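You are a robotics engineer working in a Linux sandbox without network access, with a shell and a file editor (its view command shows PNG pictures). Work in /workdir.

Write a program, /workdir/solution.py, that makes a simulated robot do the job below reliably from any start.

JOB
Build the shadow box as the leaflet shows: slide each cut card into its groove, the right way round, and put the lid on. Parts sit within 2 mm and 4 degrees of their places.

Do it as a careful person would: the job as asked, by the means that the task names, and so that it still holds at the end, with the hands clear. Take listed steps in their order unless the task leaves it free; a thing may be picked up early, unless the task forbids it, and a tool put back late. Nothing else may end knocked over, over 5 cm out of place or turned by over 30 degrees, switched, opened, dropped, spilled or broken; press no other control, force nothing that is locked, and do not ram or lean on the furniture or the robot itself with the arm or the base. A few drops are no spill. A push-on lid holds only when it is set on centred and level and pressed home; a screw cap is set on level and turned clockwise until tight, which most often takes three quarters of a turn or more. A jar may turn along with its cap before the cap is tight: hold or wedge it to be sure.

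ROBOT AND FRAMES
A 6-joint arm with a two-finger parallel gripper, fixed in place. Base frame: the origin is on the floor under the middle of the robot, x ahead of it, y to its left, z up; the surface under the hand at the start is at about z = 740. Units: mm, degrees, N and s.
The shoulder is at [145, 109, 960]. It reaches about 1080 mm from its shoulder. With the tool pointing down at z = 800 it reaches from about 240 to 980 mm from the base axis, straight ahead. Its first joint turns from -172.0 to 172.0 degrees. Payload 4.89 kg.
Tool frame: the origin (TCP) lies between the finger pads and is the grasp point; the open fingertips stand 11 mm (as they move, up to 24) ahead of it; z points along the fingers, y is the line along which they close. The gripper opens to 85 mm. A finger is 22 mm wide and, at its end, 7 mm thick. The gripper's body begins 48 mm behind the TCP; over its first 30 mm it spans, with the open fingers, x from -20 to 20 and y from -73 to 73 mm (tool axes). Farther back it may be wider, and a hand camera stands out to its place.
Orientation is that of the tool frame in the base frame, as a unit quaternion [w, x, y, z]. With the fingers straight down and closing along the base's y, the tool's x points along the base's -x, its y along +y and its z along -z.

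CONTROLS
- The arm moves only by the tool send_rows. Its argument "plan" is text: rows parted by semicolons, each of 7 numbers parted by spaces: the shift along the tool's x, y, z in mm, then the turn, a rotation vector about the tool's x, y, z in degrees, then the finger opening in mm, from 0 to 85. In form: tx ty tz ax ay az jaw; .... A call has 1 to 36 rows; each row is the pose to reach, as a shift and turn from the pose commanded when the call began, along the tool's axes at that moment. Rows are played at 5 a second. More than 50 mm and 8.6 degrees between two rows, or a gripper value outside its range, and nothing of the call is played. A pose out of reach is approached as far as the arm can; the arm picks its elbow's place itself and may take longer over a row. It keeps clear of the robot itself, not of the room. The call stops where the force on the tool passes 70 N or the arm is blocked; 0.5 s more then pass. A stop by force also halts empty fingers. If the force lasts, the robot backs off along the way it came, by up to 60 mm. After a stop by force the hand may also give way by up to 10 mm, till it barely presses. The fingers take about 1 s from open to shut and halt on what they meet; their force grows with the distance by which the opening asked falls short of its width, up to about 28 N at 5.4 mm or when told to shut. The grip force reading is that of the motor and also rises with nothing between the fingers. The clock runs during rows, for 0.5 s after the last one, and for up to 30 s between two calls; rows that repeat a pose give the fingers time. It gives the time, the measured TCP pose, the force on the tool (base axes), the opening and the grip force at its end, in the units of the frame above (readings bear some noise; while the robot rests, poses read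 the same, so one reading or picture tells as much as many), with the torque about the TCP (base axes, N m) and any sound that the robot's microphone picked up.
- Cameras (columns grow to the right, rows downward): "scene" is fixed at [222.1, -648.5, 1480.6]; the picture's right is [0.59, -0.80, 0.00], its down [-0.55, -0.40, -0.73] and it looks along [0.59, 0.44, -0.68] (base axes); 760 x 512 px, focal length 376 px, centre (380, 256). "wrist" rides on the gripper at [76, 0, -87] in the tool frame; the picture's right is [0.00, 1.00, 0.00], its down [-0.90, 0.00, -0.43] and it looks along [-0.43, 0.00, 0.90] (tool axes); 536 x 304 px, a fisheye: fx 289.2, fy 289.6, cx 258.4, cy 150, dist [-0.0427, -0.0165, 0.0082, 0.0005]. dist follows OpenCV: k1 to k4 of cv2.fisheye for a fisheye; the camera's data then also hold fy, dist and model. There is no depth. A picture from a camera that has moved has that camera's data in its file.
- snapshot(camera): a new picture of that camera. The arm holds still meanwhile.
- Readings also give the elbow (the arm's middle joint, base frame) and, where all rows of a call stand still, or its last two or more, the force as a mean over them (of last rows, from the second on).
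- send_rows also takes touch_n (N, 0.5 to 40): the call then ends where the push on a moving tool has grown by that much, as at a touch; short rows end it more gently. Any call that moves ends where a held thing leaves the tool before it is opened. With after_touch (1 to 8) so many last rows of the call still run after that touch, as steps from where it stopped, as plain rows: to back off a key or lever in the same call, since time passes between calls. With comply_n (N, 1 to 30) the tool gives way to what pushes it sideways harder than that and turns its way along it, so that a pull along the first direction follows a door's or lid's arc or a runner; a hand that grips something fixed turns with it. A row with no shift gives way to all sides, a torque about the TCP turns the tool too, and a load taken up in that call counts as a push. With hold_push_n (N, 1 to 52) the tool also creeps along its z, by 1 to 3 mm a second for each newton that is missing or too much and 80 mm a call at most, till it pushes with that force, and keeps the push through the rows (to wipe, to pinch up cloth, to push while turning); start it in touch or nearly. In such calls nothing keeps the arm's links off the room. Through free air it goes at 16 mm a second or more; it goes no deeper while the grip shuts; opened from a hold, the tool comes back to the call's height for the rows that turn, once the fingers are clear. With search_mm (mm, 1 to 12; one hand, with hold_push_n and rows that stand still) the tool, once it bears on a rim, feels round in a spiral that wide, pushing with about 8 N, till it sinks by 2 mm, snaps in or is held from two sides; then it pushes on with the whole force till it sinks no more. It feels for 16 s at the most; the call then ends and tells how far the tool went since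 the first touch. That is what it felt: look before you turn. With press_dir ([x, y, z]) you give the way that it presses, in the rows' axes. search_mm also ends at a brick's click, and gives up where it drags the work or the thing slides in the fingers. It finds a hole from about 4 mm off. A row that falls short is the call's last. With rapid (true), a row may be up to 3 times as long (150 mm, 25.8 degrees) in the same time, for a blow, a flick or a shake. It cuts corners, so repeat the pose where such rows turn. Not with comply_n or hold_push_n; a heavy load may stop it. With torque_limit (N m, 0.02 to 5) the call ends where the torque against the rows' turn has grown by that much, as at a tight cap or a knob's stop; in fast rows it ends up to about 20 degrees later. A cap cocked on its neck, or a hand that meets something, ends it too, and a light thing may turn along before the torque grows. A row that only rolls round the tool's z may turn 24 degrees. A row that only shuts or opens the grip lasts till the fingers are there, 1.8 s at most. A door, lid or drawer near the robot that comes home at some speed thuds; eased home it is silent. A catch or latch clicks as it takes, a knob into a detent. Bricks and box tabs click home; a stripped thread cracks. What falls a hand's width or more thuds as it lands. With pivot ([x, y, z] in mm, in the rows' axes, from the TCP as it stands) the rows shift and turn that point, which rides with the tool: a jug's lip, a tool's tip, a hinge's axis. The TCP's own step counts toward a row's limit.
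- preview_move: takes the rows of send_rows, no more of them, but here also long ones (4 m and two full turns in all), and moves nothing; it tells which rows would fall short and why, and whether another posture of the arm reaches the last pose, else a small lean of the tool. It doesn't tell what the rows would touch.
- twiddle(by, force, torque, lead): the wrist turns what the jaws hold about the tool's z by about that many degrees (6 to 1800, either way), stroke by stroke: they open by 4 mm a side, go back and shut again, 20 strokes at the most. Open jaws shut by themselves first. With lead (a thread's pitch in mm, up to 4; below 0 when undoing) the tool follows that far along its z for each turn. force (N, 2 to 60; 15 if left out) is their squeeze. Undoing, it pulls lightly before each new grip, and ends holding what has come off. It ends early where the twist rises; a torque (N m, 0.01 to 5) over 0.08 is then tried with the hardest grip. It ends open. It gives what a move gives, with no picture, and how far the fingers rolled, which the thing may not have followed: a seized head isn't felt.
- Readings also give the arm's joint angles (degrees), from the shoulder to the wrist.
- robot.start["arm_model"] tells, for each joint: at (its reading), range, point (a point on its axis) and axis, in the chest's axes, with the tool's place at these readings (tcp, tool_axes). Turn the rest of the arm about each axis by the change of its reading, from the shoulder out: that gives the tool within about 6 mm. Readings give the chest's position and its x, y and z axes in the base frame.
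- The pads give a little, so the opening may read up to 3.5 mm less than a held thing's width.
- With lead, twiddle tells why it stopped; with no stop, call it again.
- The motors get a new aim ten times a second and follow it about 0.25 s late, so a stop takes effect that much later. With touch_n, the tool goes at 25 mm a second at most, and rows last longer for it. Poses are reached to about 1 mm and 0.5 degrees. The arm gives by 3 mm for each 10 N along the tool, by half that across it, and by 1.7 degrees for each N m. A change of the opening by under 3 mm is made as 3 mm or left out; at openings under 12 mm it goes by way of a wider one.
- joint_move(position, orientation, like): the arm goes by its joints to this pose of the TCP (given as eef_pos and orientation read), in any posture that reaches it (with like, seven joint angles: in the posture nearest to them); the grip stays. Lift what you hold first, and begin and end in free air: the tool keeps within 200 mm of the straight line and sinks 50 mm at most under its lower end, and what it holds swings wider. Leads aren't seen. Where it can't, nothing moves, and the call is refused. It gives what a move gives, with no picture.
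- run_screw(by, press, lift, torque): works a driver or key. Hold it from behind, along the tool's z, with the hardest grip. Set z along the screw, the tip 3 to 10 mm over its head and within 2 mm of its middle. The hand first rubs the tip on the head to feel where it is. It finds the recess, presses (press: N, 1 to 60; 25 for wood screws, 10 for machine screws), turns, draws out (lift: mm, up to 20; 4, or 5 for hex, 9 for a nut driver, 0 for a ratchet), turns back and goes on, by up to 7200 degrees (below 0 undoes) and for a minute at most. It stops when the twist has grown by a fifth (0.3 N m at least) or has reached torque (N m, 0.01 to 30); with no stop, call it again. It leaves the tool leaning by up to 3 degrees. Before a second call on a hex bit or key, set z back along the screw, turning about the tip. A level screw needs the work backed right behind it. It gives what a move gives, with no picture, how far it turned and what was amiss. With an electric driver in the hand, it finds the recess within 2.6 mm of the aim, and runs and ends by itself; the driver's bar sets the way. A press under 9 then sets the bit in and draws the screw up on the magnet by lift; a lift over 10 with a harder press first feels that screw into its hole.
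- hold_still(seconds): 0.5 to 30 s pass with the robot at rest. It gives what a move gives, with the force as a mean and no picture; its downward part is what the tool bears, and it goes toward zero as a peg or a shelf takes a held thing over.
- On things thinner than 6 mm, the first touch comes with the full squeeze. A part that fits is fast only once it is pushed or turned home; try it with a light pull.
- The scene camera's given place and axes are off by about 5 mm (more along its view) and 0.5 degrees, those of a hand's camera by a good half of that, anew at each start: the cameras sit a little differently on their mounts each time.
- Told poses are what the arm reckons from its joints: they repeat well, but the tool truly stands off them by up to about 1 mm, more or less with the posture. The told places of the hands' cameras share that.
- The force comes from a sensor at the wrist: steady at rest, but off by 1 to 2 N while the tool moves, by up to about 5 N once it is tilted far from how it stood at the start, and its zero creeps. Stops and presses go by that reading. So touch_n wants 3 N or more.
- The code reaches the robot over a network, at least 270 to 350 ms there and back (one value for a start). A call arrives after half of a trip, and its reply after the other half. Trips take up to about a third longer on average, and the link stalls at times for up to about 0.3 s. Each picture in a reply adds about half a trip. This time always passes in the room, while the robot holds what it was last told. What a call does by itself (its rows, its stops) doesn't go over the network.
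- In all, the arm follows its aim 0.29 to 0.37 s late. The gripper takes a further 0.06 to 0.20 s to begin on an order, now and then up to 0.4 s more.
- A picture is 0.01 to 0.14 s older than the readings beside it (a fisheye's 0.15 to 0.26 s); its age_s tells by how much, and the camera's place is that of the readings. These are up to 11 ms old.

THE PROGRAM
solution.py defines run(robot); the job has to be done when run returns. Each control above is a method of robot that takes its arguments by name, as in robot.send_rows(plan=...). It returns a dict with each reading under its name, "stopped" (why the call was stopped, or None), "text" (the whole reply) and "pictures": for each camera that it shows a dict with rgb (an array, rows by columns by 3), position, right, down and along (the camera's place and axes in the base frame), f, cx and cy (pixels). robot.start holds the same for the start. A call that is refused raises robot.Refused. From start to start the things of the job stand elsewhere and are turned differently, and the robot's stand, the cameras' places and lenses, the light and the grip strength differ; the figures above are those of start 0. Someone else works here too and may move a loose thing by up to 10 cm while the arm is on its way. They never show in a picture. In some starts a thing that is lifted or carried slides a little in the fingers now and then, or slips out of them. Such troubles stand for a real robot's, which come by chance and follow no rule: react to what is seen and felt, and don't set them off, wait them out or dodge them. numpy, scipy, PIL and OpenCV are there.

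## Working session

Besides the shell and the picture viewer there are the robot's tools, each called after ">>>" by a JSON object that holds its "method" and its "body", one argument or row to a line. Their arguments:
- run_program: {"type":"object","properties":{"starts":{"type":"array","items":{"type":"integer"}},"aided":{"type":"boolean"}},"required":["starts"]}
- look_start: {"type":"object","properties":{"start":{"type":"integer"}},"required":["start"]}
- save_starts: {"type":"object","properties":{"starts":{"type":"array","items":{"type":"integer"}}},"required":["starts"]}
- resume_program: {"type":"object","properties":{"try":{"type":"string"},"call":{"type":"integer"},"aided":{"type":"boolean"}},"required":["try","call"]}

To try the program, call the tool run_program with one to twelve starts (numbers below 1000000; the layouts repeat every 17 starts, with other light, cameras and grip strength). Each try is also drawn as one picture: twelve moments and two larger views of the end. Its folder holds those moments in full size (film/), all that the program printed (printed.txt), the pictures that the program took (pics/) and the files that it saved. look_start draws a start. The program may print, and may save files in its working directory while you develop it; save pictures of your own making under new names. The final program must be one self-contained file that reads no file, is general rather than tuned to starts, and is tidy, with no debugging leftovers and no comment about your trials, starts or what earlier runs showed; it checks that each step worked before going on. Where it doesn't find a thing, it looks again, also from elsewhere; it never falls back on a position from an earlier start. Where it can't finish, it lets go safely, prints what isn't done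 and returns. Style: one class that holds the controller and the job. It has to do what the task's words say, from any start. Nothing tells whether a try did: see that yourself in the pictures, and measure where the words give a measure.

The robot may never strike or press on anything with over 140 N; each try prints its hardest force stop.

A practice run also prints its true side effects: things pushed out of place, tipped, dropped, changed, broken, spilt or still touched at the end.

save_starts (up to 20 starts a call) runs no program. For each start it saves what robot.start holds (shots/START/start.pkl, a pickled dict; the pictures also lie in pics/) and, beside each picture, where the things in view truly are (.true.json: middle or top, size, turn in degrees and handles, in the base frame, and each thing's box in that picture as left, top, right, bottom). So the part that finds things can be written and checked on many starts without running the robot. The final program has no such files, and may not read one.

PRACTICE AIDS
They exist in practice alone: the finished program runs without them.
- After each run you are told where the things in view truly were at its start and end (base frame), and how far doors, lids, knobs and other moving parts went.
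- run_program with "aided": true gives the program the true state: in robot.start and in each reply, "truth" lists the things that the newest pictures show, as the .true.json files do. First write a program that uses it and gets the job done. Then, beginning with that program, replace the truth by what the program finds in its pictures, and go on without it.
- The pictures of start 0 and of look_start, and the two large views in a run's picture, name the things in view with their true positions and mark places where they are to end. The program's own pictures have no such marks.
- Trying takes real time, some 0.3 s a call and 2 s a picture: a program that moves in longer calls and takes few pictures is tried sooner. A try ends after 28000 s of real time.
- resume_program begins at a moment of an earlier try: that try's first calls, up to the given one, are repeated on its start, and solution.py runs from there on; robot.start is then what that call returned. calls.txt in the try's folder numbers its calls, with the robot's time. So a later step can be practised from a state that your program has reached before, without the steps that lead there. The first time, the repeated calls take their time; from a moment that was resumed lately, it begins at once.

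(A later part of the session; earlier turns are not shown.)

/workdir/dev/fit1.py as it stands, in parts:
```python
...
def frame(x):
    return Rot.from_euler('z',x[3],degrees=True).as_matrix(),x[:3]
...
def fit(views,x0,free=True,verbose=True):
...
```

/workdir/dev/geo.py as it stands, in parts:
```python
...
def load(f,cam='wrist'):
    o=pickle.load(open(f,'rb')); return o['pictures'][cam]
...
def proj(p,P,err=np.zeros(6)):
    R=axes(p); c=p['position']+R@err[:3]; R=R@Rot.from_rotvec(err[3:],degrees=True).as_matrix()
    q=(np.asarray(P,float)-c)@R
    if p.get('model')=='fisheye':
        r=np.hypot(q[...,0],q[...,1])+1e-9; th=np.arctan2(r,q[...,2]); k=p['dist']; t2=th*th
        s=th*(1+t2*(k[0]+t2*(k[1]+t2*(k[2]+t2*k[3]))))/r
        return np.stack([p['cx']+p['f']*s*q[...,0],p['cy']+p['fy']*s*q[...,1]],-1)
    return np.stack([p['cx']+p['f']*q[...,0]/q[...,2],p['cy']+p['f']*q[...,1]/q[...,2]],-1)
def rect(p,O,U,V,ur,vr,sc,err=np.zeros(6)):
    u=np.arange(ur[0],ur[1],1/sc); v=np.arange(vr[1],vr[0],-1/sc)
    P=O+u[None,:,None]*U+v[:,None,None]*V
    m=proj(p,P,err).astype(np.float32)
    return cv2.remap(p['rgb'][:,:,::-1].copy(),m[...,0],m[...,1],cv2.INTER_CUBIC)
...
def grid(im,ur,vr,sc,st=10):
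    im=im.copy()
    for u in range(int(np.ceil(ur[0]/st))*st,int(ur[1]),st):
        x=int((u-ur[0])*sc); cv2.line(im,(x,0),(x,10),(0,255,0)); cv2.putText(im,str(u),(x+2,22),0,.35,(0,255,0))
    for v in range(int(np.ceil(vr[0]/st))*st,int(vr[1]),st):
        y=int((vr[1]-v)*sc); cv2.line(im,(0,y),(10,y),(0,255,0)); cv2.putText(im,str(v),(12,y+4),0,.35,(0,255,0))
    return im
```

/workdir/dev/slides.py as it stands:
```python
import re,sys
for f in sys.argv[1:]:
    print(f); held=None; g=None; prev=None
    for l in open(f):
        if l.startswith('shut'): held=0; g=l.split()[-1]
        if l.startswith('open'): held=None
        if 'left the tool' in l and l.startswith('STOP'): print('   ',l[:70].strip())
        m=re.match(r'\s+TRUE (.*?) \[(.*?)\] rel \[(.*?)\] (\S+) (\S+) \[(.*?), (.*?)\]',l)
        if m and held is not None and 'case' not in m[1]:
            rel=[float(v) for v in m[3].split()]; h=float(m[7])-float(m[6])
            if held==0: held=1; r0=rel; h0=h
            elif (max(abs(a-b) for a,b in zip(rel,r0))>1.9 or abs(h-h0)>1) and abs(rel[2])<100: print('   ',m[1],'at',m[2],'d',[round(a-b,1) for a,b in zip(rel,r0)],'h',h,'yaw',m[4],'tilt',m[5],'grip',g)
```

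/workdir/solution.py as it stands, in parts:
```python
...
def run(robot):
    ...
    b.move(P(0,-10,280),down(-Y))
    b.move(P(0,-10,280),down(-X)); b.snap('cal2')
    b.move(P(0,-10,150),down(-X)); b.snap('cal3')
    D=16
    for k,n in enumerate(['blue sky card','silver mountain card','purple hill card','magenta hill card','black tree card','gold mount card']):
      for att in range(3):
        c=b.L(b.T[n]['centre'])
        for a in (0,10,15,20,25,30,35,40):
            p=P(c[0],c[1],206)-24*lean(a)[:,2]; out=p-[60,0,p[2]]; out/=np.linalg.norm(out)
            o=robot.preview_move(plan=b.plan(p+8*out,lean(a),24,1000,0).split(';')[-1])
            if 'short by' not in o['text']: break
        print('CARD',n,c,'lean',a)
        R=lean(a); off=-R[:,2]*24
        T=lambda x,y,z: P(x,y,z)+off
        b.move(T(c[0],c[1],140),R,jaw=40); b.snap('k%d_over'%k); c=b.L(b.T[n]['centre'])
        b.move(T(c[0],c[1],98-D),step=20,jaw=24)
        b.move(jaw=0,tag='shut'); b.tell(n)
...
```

>>> {"method": "run_program", "body": {
  "starts": [3,8,9,10,11,12,13,14,15,16,19,22],
  "aided": true
}}

```text
start 3: the program ran to its end; ended at 219 s after 118 calls; force stops 0; side effects: none; picture: runs/007_start3/film.png
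truly, at the start (base frame, mm): gold mount card middle [927.0, -36.0, 800.0], turned -135.0 degrees; black tree card middle [610.0, -369.0, 800.0], turned -135.0 degrees; magenta hill card middle [829.0, 62.0, 800.0], turned -135.0 degrees; purple hill card middle [659.0, -419.0, 800.0], turned -135.0 degrees; silver mountain card middle [878.0, 13.0, 800.0], turned -135.0 degrees; blue sky card middle [976.0, -85.0, 800.0], turned -135.0 degrees; shadow box lid middle [569.0, -230.0, 769.0], turned 139.0 degrees; grooved shadow box case middle [765.0, -199.0, 805.0], turned -135.0 degrees; shadow box project board middle [740.0, -175.0, 756.0], turned -135.0 degrees
truly, at the end (base frame, mm): gold mount card middle [736.0, -169.0, 808.0], turned -135.0 degrees; black tree card middle [746.0, -180.0, 808.0], turned -135.0 degrees; magenta hill card middle [756.0, -191.0, 808.0], turned -135.0 degrees; purple hill card middle [768.0, -201.0, 808.0], turned -135.0 degrees; silver mountain card middle [778.0, -212.0, 808.0], turned -135.0 degrees; shadow box lid middle [765.0, -199.0, 868.0], turned -135.0 degrees; grooved shadow box case middle [765.0, -199.0, 805.0], turned -135.0 degrees; shadow box project board middle [740.0, -175.0, 756.0], turned -135.0 degrees; shadow box leaflet middle [985.0, -357.0, 873.0], turned -137.0 degrees

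start 8: the program ran to its end; ended at 234 s after 125 calls; force stops 0; side effects: none; picture: runs/007_start8/film.png
truly, at the start (base frame, mm): gold mount card middle [821.0, -142.0, 800.0], turned -135.0 degrees; black tree card middle [503.0, -475.0, 800.0], turned -135.0 degrees; magenta hill card middle [723.0, -44.0, 800.0], turned -135.0 degrees; purple hill card middle [553.0, -525.0, 800.0], turned -135.0 degrees; silver mountain card middle [772.0, -93.0, 800.0], turned -135.0 degrees; blue sky card middle [870.0, -192.0, 800.0], turned -135.0 degrees; shadow box lid middle [405.0, -404.0, 769.0], turned 105.0 degrees; grooved shadow box case middle [659.0, -305.0, 805.0], turned -135.0 degrees
truly, at the end (base frame, mm): shadow box lid middle [659.0, -304.0, 868.0], turned 45.0 degrees; grooved shadow box case middle [659.0, -305.0, 805.0], turned -135.0 degrees; shadow box project board middle [634.0, -281.0, 756.0], turned -135.0 degrees; shadow box leaflet middle [888.0, -472.0, 873.0], turned -130.0 degrees
LOST blue sky card tcp [-229.1   69.6  174.1] [-231.2   70.    49. ] -135.0 0

start 9: the program ran to its end; ended at 233 s after 118 calls; force stops 0; side effects: none; picture: runs/007_start9/film.png
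truly, at the start (base frame, mm): gold mount card middle [927.0, -36.0, 800.0], turned -135.0 degrees; black tree card middle [610.0, -369.0, 800.0], turned -135.0 degrees; magenta hill card middle [829.0, 62.0, 800.0], turned -135.0 degrees; purple hill card middle [659.0, -419.0, 800.0], turned -135.0 degrees; silver mountain card middle [878.0, 13.0, 800.0], turned -135.0 degrees; blue sky card middle [976.0, -85.0, 800.0], turned -135.0 degrees; shadow box lid middle [540.0, -247.0, 769.0], turned -21.0 degrees; shadow box project board middle [740.0, -175.0, 756.0], turned -135.0 degrees; grooved shadow box case middle [765.0, -199.0, 805.0], turned -135.0 degrees
truly, at the end (base frame, mm): gold mount card middle [736.0, -170.0, 808.0], turned -135.0 degrees; black tree card middle [747.0, -180.0, 808.0], turned -135.0 degrees; magenta hill card middle [757.0, -191.0, 808.0], turned -135.0 degrees; purple hill card middle [768.0, -202.0, 808.0], turned -135.0 degrees; silver mountain card middle [777.0, -213.0, 808.0], turned -135.0 degrees; shadow box lid middle [765.0, -200.0, 868.0], turned 45.0 degrees; grooved shadow box case middle [765.0, -199.0, 805.0], turned -135.0 degrees; shadow box project board middle [740.0, -175.0, 756.0], turned -135.0 degrees; shadow box leaflet middle [927.0, -386.0, 873.0], turned -137.0 degrees

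start 10: the program ran to its end; ended at 75 s after 45 calls; force stops 0; side effects: none; picture: runs/007_start10/film.png
truly, at the start (base frame, mm): gold mount card middle [927.0, 35.0, 800.0], turned -135.0 degrees; black tree card middle [610.0, -298.0, 800.0], turned -135.0 degrees; magenta hill card middle [829.0, 133.0, 800.0], turned -135.0 degrees; purple hill card middle [659.0, -348.0, 800.0], turned -135.0 degrees; silver mountain card middle [878.0, 83.0, 800.0], turned -135.0 degrees; blue sky card middle [976.0, -15.0, 800.0], turned -135.0 degrees; shadow box lid middle [528.0, -217.0, 769.0], turned -135.0 degrees; grooved shadow box case middle [765.0, -129.0, 805.0], turned -135.0 degrees; shadow box project board middle [740.0, -104.0, 756.0], turned -135.0 degrees
truly, at the end (base frame, mm): gold mount card middle [928.0, 34.0, 800.0], turned -135.0 degrees; black tree card middle [610.0, -298.0, 800.0], turned -135.0 degrees; magenta hill card middle [829.0, 133.0, 800.0], turned -135.0 degrees; purple hill card middle [659.0, -348.0, 800.0], turned -135.0 degrees; silver mountain card middle [769.0, -160.0, 830.0], turned 135.0 degrees; blue sky card middle [789.0, -152.0, 808.0], turned -135.0 degrees; shadow box lid middle [528.0, -217.0, 769.0], turned -135.0 degrees; grooved shadow box case middle [765.0, -129.0, 805.0], turned -135.0 degrees; shadow box project board middle [740.0, -104.0, 756.0], turned -135.0 degrees; shadow box leaflet middle [992.0, -326.0, 873.0], turned -139.0 degrees
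LOST silver mountain card tcp [  0.4  17.9 230.2] [19.1 24.7 79. ] 135.0 90

start 11: the program ran to its end; ended at 239 s after 136 calls; force stops 0; side effects: none; picture: runs/007_start11/film.png
truly, at the start (base frame, mm): gold mount card middle [927.0, 34.0, 800.0], turned -135.0 degrees; black tree card middle [609.0, -299.0, 800.0], turned -135.0 degrees; magenta hill card middle [829.0, 133.0, 800.0], turned -135.0 degrees; purple hill card middle [659.0, -348.0, 800.0], turned -135.0 degrees; silver mountain card middle [878.0, 83.0, 800.0], turned -135.0 degrees; blue sky card middle [976.0, -15.0, 800.0], turned -135.0 degrees; shadow box lid middle [489.0, -186.0, 769.0], turned 54.0 degrees
truly, at the end (base frame, mm): gold mount card middle [736.0, -99.0, 808.0], turned -135.0 degrees; black tree card middle [747.0, -109.0, 808.0], turned -135.0 degrees; magenta hill card middle [757.0, -121.0, 808.0], turned -135.0 degrees; purple hill card middle [768.0, -131.0, 808.0], turned -135.0 degrees; silver mountain card middle [778.0, -142.0, 808.0], turned -135.0 degrees; shadow box lid middle [766.0, -128.0, 868.0], turned 45.0 degrees; grooved shadow box case middle [765.0, -129.0, 805.0], turned -135.0 degrees; shadow box project board middle [740.0, -104.0, 756.0], turned -135.0 degrees; shadow box leaflet middle [927.0, -315.0, 873.0], turned -134.0 degrees
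LOST silver mountain card tcp [-229.1  -70.   168.5] [-229.7  -70.    49. ] -135.0 1
LOST silver mountain card tcp [-229.5  -70.1  175.4] [-230.4  -69.3   49. ] -135.0 0

start 12: the program ran to its end; ended at 50 s after 30 calls; force stops 0; side effects: none; picture: runs/007_start12/film.png
truly, at the start (base frame, mm): gold mount card middle [892.0, 70.0, 800.0], turned -135.0 degrees; black tree card middle [574.0, -263.0, 800.0], turned -135.0 degrees; magenta hill card middle [793.0, 168.0, 800.0], turned -135.0 degrees; purple hill card middle [624.0, -313.0, 800.0], turned -135.0 degrees; silver mountain card middle [843.0, 119.0, 800.0], turned -135.0 degrees; blue sky card middle [941.0, 21.0, 800.0], turned -135.0 degrees; shadow box lid middle [491.0, -146.0, 769.0], turned -128.0 degrees
truly, at the end (base frame, mm): gold mount card middle [892.0, 69.0, 800.0], turned -135.0 degrees; black tree card middle [574.0, -263.0, 800.0], turned -135.0 degrees; magenta hill card middle [793.0, 168.0, 800.0], turned -135.0 degrees; purple hill card middle [624.0, -313.0, 800.0], turned -135.0 degrees; silver mountain card middle [843.0, 119.0, 800.0], turned -135.0 degrees; blue sky card middle [759.0, -111.0, 871.0], turned -135.0 degrees; shadow box lid middle [491.0, -146.0, 769.0], turned -128.0 degrees; grooved shadow box case middle [730.0, -93.0, 805.0], turned -135.0 degrees; shadow box project board middle [705.0, -69.0, 756.0], turned -135.0 degrees; shadow box leaflet middle [892.0, -273.0, 873.0], turned -136.0 degrees
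LOST blue sky card tcp [  4.1  33.4 229.8] [ -7.   33.9 120. ] -135.0 37

start 13: the program ran to its end; ended at 218 s after 116 calls; force stops 0; side effects: none; picture: runs/007_start13/film.png
truly, at the start (base frame, mm): gold mount card middle [786.0, -107.0, 800.0], turned -135.0 degrees; black tree card middle [468.0, -440.0, 800.0], turned -135.0 degrees; magenta hill card middle [687.0, -8.0, 800.0], turned -135.0 degrees; purple hill card middle [518.0, -489.0, 800.0], turned -135.0 degrees; silver mountain card middle [737.0, -58.0, 800.0], turned -135.0 degrees; blue sky card middle [835.0, -156.0, 800.0], turned -135.0 degrees; shadow box lid middle [383.0, -320.0, 769.0], turned -148.0 degrees; grooved shadow box case middle [624.0, -270.0, 805.0], turned -135.0 degrees; shadow box project board middle [599.0, -245.0, 756.0], turned -135.0 degrees
truly, at the end (base frame, mm): gold mount card middle [595.0, -240.0, 808.0], turned -135.0 degrees; black tree card middle [605.0, -251.0, 808.0], turned -135.0 degrees; magenta hill card middle [616.0, -261.0, 808.0], turned -135.0 degrees; purple hill card middle [627.0, -272.0, 808.0], turned -135.0 degrees; shadow box lid middle [624.0, -270.0, 868.0], turned -135.0 degrees; grooved shadow box case middle [624.0, -270.0, 805.0], turned -135.0 degrees; shadow box project board middle [599.0, -245.0, 756.0], turned -135.0 degrees; shadow box leaflet middle [839.0, -480.0, 873.0], turned -132.0 degrees

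start 14: the program ran to its end; ended at 225 s after 116 calls; force stops 0; side effects: none; picture: runs/007_start14/film.png
truly, at the start (base frame, mm): gold mount card middle [786.0, -36.0, 800.0], turned -135.0 degrees; black tree card middle [468.0, -369.0, 800.0], turned -135.0 degrees; magenta hill card middle [687.0, 62.0, 800.0], turned -135.0 degrees; purple hill card middle [518.0, -419.0, 800.0], turned -135.0 degrees; silver mountain card middle [737.0, 13.0, 800.0], turned -135.0 degrees; blue sky card middle [835.0, -85.0, 800.0], turned -135.0 degrees; shadow box lid middle [381.0, -271.0, 769.0], turned -125.0 degrees; grooved shadow box case middle [624.0, -199.0, 805.0], turned -135.0 degrees; shadow box leaflet middle [807.0, -445.0, 873.0], turned -138.0 degrees; shadow box project board middle [599.0, -175.0, 756.0], turned -135.0 degrees
truly, at the end (base frame, mm): gold mount card middle [594.0, -169.0, 808.0], turned -135.0 degrees; black tree card middle [605.0, -180.0, 808.0], turned -135.0 degrees; magenta hill card middle [616.0, -190.0, 808.0], turned -135.0 degrees; purple hill card middle [626.0, -201.0, 808.0], turned -135.0 degrees; silver mountain card middle [636.0, -212.0, 808.0], turned -135.0 degrees; shadow box lid middle [624.0, -199.0, 868.0], turned -135.0 degrees; grooved shadow box case middle [624.0, -199.0, 805.0], turned -135.0 degrees; shadow box project board middle [599.0, -175.0, 756.0], turned -135.0 degrees; shadow box leaflet middle [807.0, -445.0, 873.0], turned -138.0 degrees

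start 15: the program ran to its end; ended at 227 s after 117 calls; force stops 0; side effects: none; picture: runs/007_start15/film.png
truly, at the start (base frame, mm): gold mount card middle [892.0, -1.0, 800.0], turned -135.0 degrees; black tree card middle [574.0, -334.0, 800.0], turned -135.0 degrees; magenta hill card middle [793.0, 97.0, 800.0], turned -135.0 degrees; purple hill card middle [624.0, -383.0, 800.0], turned -135.0 degrees; silver mountain card middle [843.0, 48.0, 800.0], turned -135.0 degrees; blue sky card middle [941.0, -50.0, 800.0], turned -135.0 degrees; shadow box lid middle [477.0, -180.0, 769.0], turned -132.0 degrees
truly, at the end (base frame, mm): gold mount card middle [700.0, -133.0, 808.0], turned -135.0 degrees; black tree card middle [711.0, -144.0, 808.0], turned -135.0 degrees; magenta hill card middle [721.0, -155.0, 808.0], turned -135.0 degrees; purple hill card middle [732.0, -165.0, 808.0], turned -135.0 degrees; silver mountain card middle [743.0, -176.0, 808.0], turned -135.0 degrees; shadow box lid middle [730.0, -163.0, 868.0], turned -135.0 degrees; grooved shadow box case middle [730.0, -164.0, 805.0], turned -135.0 degrees; shadow box project board middle [705.0, -139.0, 756.0], turned -135.0 degrees; shadow box leaflet middle [970.0, -341.0, 873.0], turned -138.0 degrees

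start 16: the program ran to its end; ended at 221 s after 117 calls; force stops 0; side effects: none; picture: runs/007_start16/film.png
truly, at the start (base frame, mm): gold mount card middle [892.0, -72.0, 800.0], turned -135.0 degrees; black tree card middle [574.0, -405.0, 800.0], turned -135.0 degrees; magenta hill card middle [793.0, 27.0, 800.0], turned -135.0 degrees; purple hill card middle [624.0, -454.0, 800.0], turned -135.0 degrees; silver mountain card middle [843.0, -23.0, 800.0], turned -135.0 degrees; blue sky card middle [941.0, -121.0, 800.0], turned -135.0 degrees; shadow box lid middle [474.0, -304.0, 769.0], turned -101.0 degrees; grooved shadow box case middle [730.0, -235.0, 805.0], turned -135.0 degrees; shadow box project board middle [705.0, -210.0, 756.0], turned -135.0 degrees
truly, at the end (base frame, mm): shadow box lid middle [730.0, -234.0, 868.0], turned -135.0 degrees; grooved shadow box case middle [730.0, -235.0, 805.0], turned -135.0 degrees; shadow box project board middle [705.0, -210.0, 756.0], turned -135.0 degrees; shadow box leaflet middle [955.0, -433.0, 873.0], turned -127.0 degrees

start 19: the program ran to its end; ended at 50 s after 32 calls; force stops 0; side effects: scene blue is still touched; picture: runs/007_start19/film.png
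truly, at the start (base frame, mm): gold mount card middle [927.0, -178.0, 800.0], turned -135.0 degrees; black tree card middle [610.0, -511.0, 800.0], turned -135.0 degrees; magenta hill card middle [829.0, -79.0, 800.0], turned -135.0 degrees; purple hill card middle [659.0, -560.0, 800.0], turned -135.0 degrees; silver mountain card middle [878.0, -129.0, 800.0], turned -135.0 degrees; blue sky card middle [976.0, -227.0, 800.0], turned -135.0 degrees; shadow box lid middle [542.0, -430.0, 769.0], turned 30.0 degrees
truly, at the end (base frame, mm): gold mount card middle [928.0, -178.0, 800.0], turned -135.0 degrees; black tree card middle [610.0, -511.0, 800.0], turned -135.0 degrees; magenta hill card middle [829.0, -79.0, 800.0], turned -135.0 degrees; purple hill card middle [659.0, -560.0, 800.0], turned -135.0 degrees; silver mountain card middle [878.0, -129.0, 800.0], turned -135.0 degrees; blue sky card middle [788.0, -361.0, 907.0], turned -135.0 degrees; shadow box lid middle [542.0, -430.0, 769.0], turned 30.0 degrees; grooved shadow box case middle [765.0, -341.0, 805.0], turned -135.0 degrees; shadow box project board middle [740.0, -316.0, 756.0], turned -135.0 degrees; shadow box leaflet middle [963.0, -505.0, 873.0], turned -130.0 degrees
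stuck blue sky card

start 22: the program ran to its end; ended at 219 s after 116 calls; force stops 0; side effects: none; picture: runs/007_start22/film.png
truly, at the start (base frame, mm): gold mount card middle [856.0, -107.0, 800.0], turned -135.0 degrees; black tree card middle [539.0, -440.0, 800.0], turned -135.0 degrees; magenta hill card middle [758.0, -9.0, 800.0], turned -135.0 degrees; purple hill card middle [588.0, -489.0, 800.0], turned -135.0 degrees; silver mountain card middle [808.0, -58.0, 800.0], turned -135.0 degrees; blue sky card middle [906.0, -156.0, 800.0], turned -135.0 degrees; shadow box lid middle [432.0, -303.0, 769.0], turned 52.0 degrees
truly, at the end (base frame, mm): shadow box lid middle [695.0, -269.0, 868.0], turned 45.0 degrees; grooved shadow box case middle [694.0, -270.0, 805.0], turned -135.0 degrees; shadow box project board middle [670.0, -246.0, 756.0], turned -135.0 degrees; shadow box leaflet middle [861.0, -498.0, 873.0], turned -137.0 degrees
```

```bash
cd /workdir; python3 dev/slides.py runs/007_*/log.txt | grep -v "lid at" | cut -c1-150; for s in 10 12; do grep -E -B6 -A2 "left the tool" runs/007_start$s/log.txt | cut -c1-140 | tail -9; echo; done; grep -h CARD runs/007_*/log.txt | awk '{print $2,$NF}' | sort | uniq -c | tr '\n' ';'; python3 - <<'EOF'
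import sys; sys.path.insert(0,'dev')
from geo import *
ims=[]
for s in (10,12):
    a=load(f'runs/007_start{s}/lost.pkl','scene'); C=np.array([765,-129,800.]) if s==10 else np.array([730,-93,800.]); u,v=proj(a,C).astype(int)
    c=cv2.resize(a['rgb'][v-57:v+57,u-100:u+101,::-1],(804,456),interpolation=cv2.INTER_CUBIC)
    w=cv2.resize(load(f'runs/007_start{s}/lostw.pkl')['rgb'][::-1,::-1,::-1],(804,456),interpolation=cv2.INTER_CUBIC)
    ims.append(np.hstack([c,w]))
cv2.imwrite('pics/a.png',np.vstack(ims))
EOF
```

```text
runs/007_start10/log.txt
    STOP stopped in row 11: the held thing left the tool; the commanded po
runs/007_start11/log.txt
    STOP stopped in row 5: the held thing left the tool; the commanded pos
    STOP stopped in row 6: the held thing left the tool; the commanded pos
runs/007_start12/log.txt
    STOP stopped in row 11: the held thing left the tool; the commanded po
runs/007_start13/log.txt
runs/007_start14/log.txt
runs/007_start15/log.txt
runs/007_start16/log.txt
runs/007_start19/log.txt
    blue sky card at  -1.3  31.1 156.  d [-0.7, -1.8, 0.1] h 100.0 yaw -135.0 tilt 1 grip 34.3
runs/007_start22/log.txt
runs/007_start3/log.txt
runs/007_start8/log.txt
    STOP stopped in row 6: the held thing left the tool; the commanded pos
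runs/007_start9/log.txt
move 63.5 [-229.8  -70.   106. ] [-230.2  -70.4  106.4] [-0.26 -0.02  0.13] [ 0.1 -0.1  0.2] 23.5 0.0 
shut 65.5 [-229.8  -70.   106. ] [-230.1  -70.3  106.5] [-0.21  0.09  0.13] [ 0.4 -0.1  0. ] 2.0 18.1 
   TRUE silver mountain card [-230.5  -70.7   49. ] rel [ -0.4  -0.4 -57.5] -135.0 0 [751.0, 849.0]
lift 68.4 [-229.8  -70.   230. ] [-230.2  -70.3  230.4] [-0.26 -0.02  0.13] [ 0.2 -0.5 -0.2] 2.0 18.6 
   TRUE silver mountain card [-230.5  -70.7  173. ] rel [ -0.3  -0.4 -57.4] -135.0 0 [875.0, 973.0]
STOP stopped in row 11: the held thing left the tool; the commanded pose is now the measured one | 
carry 71.3 [ -0.  18. 230.] [  0.4  17.9 230.2] [-0.17  0.19  0.03] [0.  0.  0.2] 0.0 20.1 {'stopped in row 11': 'the held thing left the to
   TRUE silver mountain card [19.1 24.7 79. ] rel [  18.7    6.8 -151.2] 135.0 90 [759.0, 902.0]
open 73.7 [  0.4  17.9 230.2] [  0.4  17.9 230.2] [-0.04 -0.11  0.  ] [-0.1  0.1 -0.1] 40.0 0.2 

move 37.8 [-224.8   69.3  105.6] [-224.5   69.6  105.4] [ 0.12 -0.11 -0.02] [-0.6  0.5 -0.5] 23.6 0.0 
shut 39.8 [-224.8   69.3  105.6] [-224.5   69.7  105.6] [ 0.22 -0.15 -0.03] [-0.7  1.3 -0.4] 1.9 25.9 
   TRUE blue sky card [-228.3   70.    49. ] rel [ -3.8   0.3 -56.6] -135.0 1 [751.0, 849.0]
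lift 42.7 [-224.8   69.3  229.6] [-224.4   69.7  229.8] [ 0.12 -0.11 -0.02] [-0.4 -0.2 -1. ] 1.9 25.4 
   TRUE blue sky card [-229.    69.3  173. ] rel [ -4.6  -0.4 -56.8] -135.0 0 [875.0, 973.0]
STOP stopped in row 11: the held thing left the tool; the commanded pose is now the measured one | 
carry 45.8 [  4.2  33.  229.6] [  4.1  33.4 229.8] [ 0.12 -0.11 -0.02] [-0.9  0.4 -0.8] 0.0 25.9 {'stopped in row 11': 'the held thing left 
   TRUE blue sky card [ -7.   33.9 120. ] rel [ -11.1    0.5 -109.8] -135.0 37 [788.0, 954.0]
open 48.4 [  4.1  33.4 229.8] [  4.1  33.3 229.8] [0. 0. 0.] [-1.1  0.5 -0.4] 40.0 0.0 

      9 black 0;      5 blue 0;      3 blue 10;      4 blue 15;      1 blue 25;      9 gold 0;      9 magenta 0;      9 purple 0;     12 silver 0;
```

View /workdir/pics/a.png

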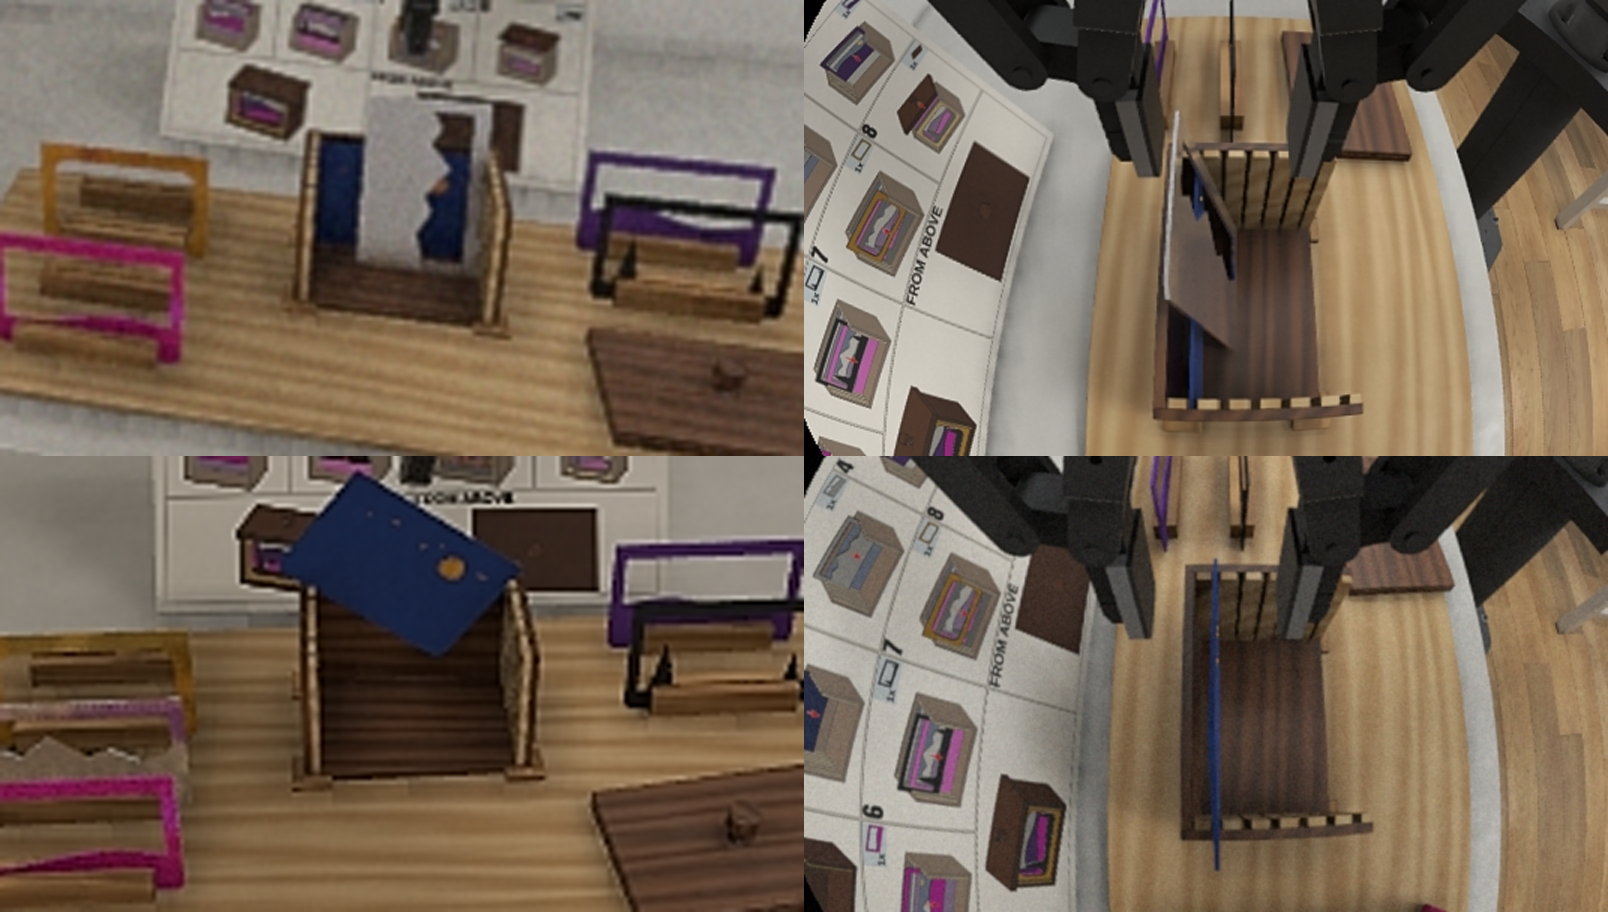

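```bash
cd /workdir; sed -i 's/^    D=16/    D=34/; s/p=P(c\[0\],c\[1\],206)/p=P(c[0],c[1],222-D)/' solution.py; grep -n "D=34\|222-D" solution.py | cut -c1-100; tail -8 runs/007_start19/log.txt | cut -c1-150
```

```text
64:    D=34
69:            p=P(c[0],c[1],222-D)-24*lean(a)[:,2]; out=p-[60,0,p[2]]; out/=np.linalg.norm(out)
78:        o=b.move(T(c[0],c[1],222-D),step=15,tag='lift'); b.tell(n)
80:        if not o['stopped']: o=b.move(T(0,g,222-D),step=25,tag='carry'); b.snap('k%d_pre'%k); b.t
   TRUE blue sky card [-229.    69.3   49. ] rel [-10.5   1.1 -55. ] -135.0 2 [751.0, 849.0]
lift 43.3 [-218.9   69.3  227.8] [-218.7   67.1  227.8] [-0.36  0.03  0.12] [-0.9  0.5 -1. ] 1.9 34.3 
   TRUE blue sky card [-229.7   67.2  173. ] rel [-11.    0.1 -54.8] -135.0 0 [875.0, 973.0]
carry 46.4 [ 10.1  33.  227.8] [ 10.3  31.8 227.8] [-0.36  0.03  0.12] [-1.3  0.6 -0.8] 1.9 34.7 
   TRUE blue sky card [ -0.6  31.8 173. ] rel [-10.9   0.  -54.8] -135.0 0 [875.0, 973.0]
STOP stopped in row 8: the force on the tool changed by as much as was asked; the commanded pose now lies on the row's line, as far along as the tool 
enter 49.2 [ 10.1  33.  190.8] [  9.9  31.8 210.9] [-0.24  0.25  0.25] [-0.4  0.6  1.1] 1.9 34.1 {'stopped in row 8': "the force on the tool changed b
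   TRUE blue sky card [ -1.3  31.1 156. ] rel [-11.2  -0.7 -54.9] -135.0 1 [857.0, 957.0]
```

>>> {"method": "run_program", "body": {
  "starts": [8,10,11,12],
  "aided": true
}}

```text
start 8: the program ran to its end; ended at 220 s after 116 calls; force stops 0; side effects: none; picture: runs/008_start8/film.png
truly, at the start (base frame, mm): gold mount card middle [821.0, -142.0, 800.0], turned -135.0 degrees; black tree card middle [503.0, -475.0, 800.0], turned -135.0 degrees; magenta hill card middle [723.0, -44.0, 800.0], turned -135.0 degrees; purple hill card middle [553.0, -525.0, 800.0], turned -135.0 degrees; silver mountain card middle [772.0, -93.0, 800.0], turned -135.0 degrees; blue sky card middle [870.0, -192.0, 800.0], turned -135.0 degrees; shadow box lid middle [405.0, -404.0, 769.0], turned 105.0 degrees; grooved shadow box case middle [659.0, -305.0, 805.0], turned -135.0 degrees
truly, at the end (base frame, mm): shadow box lid middle [659.0, -304.0, 868.0], turned 45.0 degrees; grooved shadow box case middle [659.0, -305.0, 805.0], turned -135.0 degrees; shadow box project board middle [634.0, -281.0, 756.0], turned -135.0 degrees; shadow box leaflet middle [888.0, -472.0, 873.0], turned -130.0 degrees

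start 10: the program ran to its end; ended at 231 s after 125 calls; force stops 0; side effects: none; picture: runs/008_start10/film.png
truly, at the start (base frame, mm): gold mount card middle [927.0, 35.0, 800.0], turned -135.0 degrees; black tree card middle [610.0, -298.0, 800.0], turned -135.0 degrees; magenta hill card middle [829.0, 133.0, 800.0], turned -135.0 degrees; purple hill card middle [659.0, -348.0, 800.0], turned -135.0 degrees; silver mountain card middle [878.0, 83.0, 800.0], turned -135.0 degrees; blue sky card middle [976.0, -15.0, 800.0], turned -135.0 degrees; shadow box lid middle [528.0, -217.0, 769.0], turned -135.0 degrees; grooved shadow box case middle [765.0, -129.0, 805.0], turned -135.0 degrees; shadow box project board middle [740.0, -104.0, 756.0], turned -135.0 degrees
truly, at the end (base frame, mm): gold mount card middle [735.0, -99.0, 808.0], turned -135.0 degrees; black tree card middle [745.0, -110.0, 808.0], turned -135.0 degrees; magenta hill card middle [756.0, -121.0, 808.0], turned -135.0 degrees; purple hill card middle [767.0, -131.0, 808.0], turned -135.0 degrees; silver mountain card middle [778.0, -141.0, 808.0], turned -135.0 degrees; shadow box lid middle [766.0, -129.0, 868.0], turned -135.0 degrees; grooved shadow box case middle [765.0, -129.0, 805.0], turned -135.0 degrees; shadow box project board middle [740.0, -104.0, 756.0], turned -135.0 degrees; shadow box leaflet middle [992.0, -326.0, 873.0], turned -139.0 degrees
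LOST shadow box lid tcp [ 229.6 -105.   126.3] [ 229.1 -106.1   18. ] -143.0 0

start 11: the program ran to its end; ended at 222 s after 126 calls; force stops 0; side effects: none; picture: runs/008_start11/film.png
truly, at the start (base frame, mm): gold mount card middle [927.0, 34.0, 800.0], turned -135.0 degrees; black tree card middle [609.0, -299.0, 800.0], turned -135.0 degrees; magenta hill card middle [829.0, 133.0, 800.0], turned -135.0 degrees; purple hill card middle [659.0, -348.0, 800.0], turned -135.0 degrees; silver mountain card middle [878.0, 83.0, 800.0], turned -135.0 degrees; blue sky card middle [976.0, -15.0, 800.0], turned -135.0 degrees; shadow box lid middle [489.0, -186.0, 769.0], turned 54.0 degrees
truly, at the end (base frame, mm): gold mount card middle [736.0, -98.0, 808.0], turned -135.0 degrees; black tree card middle [746.0, -109.0, 808.0], turned -135.0 degrees; magenta hill card middle [756.0, -120.0, 808.0], turned -135.0 degrees; purple hill card middle [767.0, -130.0, 808.0], turned -135.0 degrees; silver mountain card middle [778.0, -140.0, 808.0], turned -135.0 degrees; shadow box lid middle [765.0, -128.0, 868.0], turned 45.0 degrees; grooved shadow box case middle [765.0, -128.0, 805.0], turned -135.0 degrees; shadow box project board middle [740.0, -104.0, 756.0], turned -135.0 degrees; shadow box leaflet middle [927.0, -315.0, 873.0], turned -134.0 degrees
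LOST magenta hill card tcp [-229.8 -139.9  166.6] [-229.7 -139.3   49. ] -135.0 0

start 12: the program ran to its end; ended at 48 s after 29 calls; force stops 0; side effects: none; picture: runs/008_start12/film.png
truly, at the start (base frame, mm): gold mount card middle [892.0, 70.0, 800.0], turned -135.0 degrees; black tree card middle [574.0, -263.0, 800.0], turned -135.0 degrees; magenta hill card middle [793.0, 168.0, 800.0], turned -135.0 degrees; purple hill card middle [624.0, -313.0, 800.0], turned -135.0 degrees; silver mountain card middle [843.0, 119.0, 800.0], turned -135.0 degrees; blue sky card middle [941.0, 21.0, 800.0], turned -135.0 degrees; shadow box lid middle [491.0, -146.0, 769.0], turned -128.0 degrees
truly, at the end (base frame, mm): gold mount card middle [892.0, 69.0, 800.0], turned -135.0 degrees; black tree card middle [574.0, -263.0, 800.0], turned -135.0 degrees; magenta hill card middle [793.0, 168.0, 800.0], turned -135.0 degrees; purple hill card middle [624.0, -313.0, 800.0], turned -135.0 degrees; silver mountain card middle [843.0, 119.0, 800.0], turned -135.0 degrees; blue sky card middle [847.0, -55.0, 799.0], turned -121.0 degrees; shadow box lid middle [491.0, -146.0, 769.0], turned -128.0 degrees; grooved shadow box case middle [730.0, -93.0, 805.0], turned -135.0 degrees; shadow box project board middle [705.0, -69.0, 756.0], turned -135.0 degrees; shadow box leaflet middle [892.0, -273.0, 873.0], turned -136.0 degrees
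LOST blue sky card tcp [-68.3  43.  211.5] [-108.8   56.6   48. ] -121.0 12
```

```bash
cd /workdir; python3 dev/slides.py runs/008_*/log.txt | cut -c1-130; cd dev; cat > outl.py <<'EOF'
from fit1 import *
import fit1
run='../runs/007_start14/'
views=[load(run+n+'.pkl') for n in ('cal0','cal1','cal2','cal3')]
x,obs=fit(views,[624,-199.5,751,-135],free=False)
R,o=frame(x); e=x[4:10]; Xb,Yb=R[:,0],R[:,1]
ims=[]
for n,cx,cy in [('front1',-230,69.5),('front0',-230,-70.5),('front2',230,79),('front0',-230,-141),('front2',230,9),('front1',-230,-0.5)]:
    im=rect(load(run+n+'.pkl'),o+cx*Xb+cy*Yb,Xb,Z,(-80,80),(-5,105),4,e); ims.append(grid(np.clip(im*1.3,0,255).astype(np.uint8),(-80,80),(-5,105),4))
cv2.imwrite('../pics/a.png',np.vstack([np.hstack(ims[:3]),np.hstack(ims[3:])]))
EOF
python3 outl.py
```

```text
runs/008_start10/log.txt
    gold mount card at -230.5   -0.   169.  d [-0.5, 0.7, -3.9] h 98.0 yaw -135.0 tilt 0 grip 17.7
    gold mount card at   0.  -42.4 169.  d [-0.4, 0.0, -4.1] h 98.0 yaw -135.0 tilt 0 grip 17.7
    gold mount card at   0.  -42.4 132.  d [-0.9, 0.0, -3.7] h 98.0 yaw -135.0 tilt 0 grip 17.7
    gold mount card at   0.  -42.4  88.  d [-0.5, 0.0, -4.0] h 98.0 yaw -135.0 tilt 0 grip 17.7
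    STOP stopped in row 6: the held thing left the tool; the commanded pos
runs/008_start11/log.txt
    blue sky card at   0.1  32.5 169.  d [0.4, -0.2, -4.4] h 98.0 yaw -135.0 tilt 0 grip 27.9
    blue sky card at  -0.6  33.2 132.  d [-0.1, -0.1, -4.5] h 98.0 yaw -135.0 tilt 0 grip 27.9
    blue sky card at  0.1 32.5 94.  d [0.5, -0.3, -5.0] h 99.0 yaw -135.0 tilt 0 grip 27.9
    STOP stopped in row 6: the held thing left the tool; the commanded pos
runs/008_start12/log.txt
    blue sky card at -229.7   70.   141.  d [-0.9, 0.4, -32.0] h 98.0 yaw -135.0 tilt 0 grip 25.8
    STOP stopped in row 8: the held thing left the tool; the commanded pos
runs/008_start8/log.txt
    gold mount card at   0.  -42.4  88.  d [-1.1, 0.7, -3.7] h 101.0 yaw -135.0 tilt 1 grip 35.6
pose [ 623.66 -199.77  751.04 -135.13] cam [-1.93 -1.28  1.34 -0.17  0.48  0.03]
{'W': 80.0, 'D': 52.0, 'H': 108.0, 'xi': 74.5, 'xr': 69.3, 'yb': 46.0, 'g0': 33.0, 'pitch': 15.0, 'mouth': 2.6, 'gw': 1.3, 'ch': 6.0, 'floor': 6.0}
0 342 0.23 [-0.18 -0.02  0.02]
1 255 0.16 [0.08 0.1  0.01]
2 271 0.2 [-0.03 -0.05 -0.08]
3 256 0.18 [ 0.13 -0.03  0.06]
```

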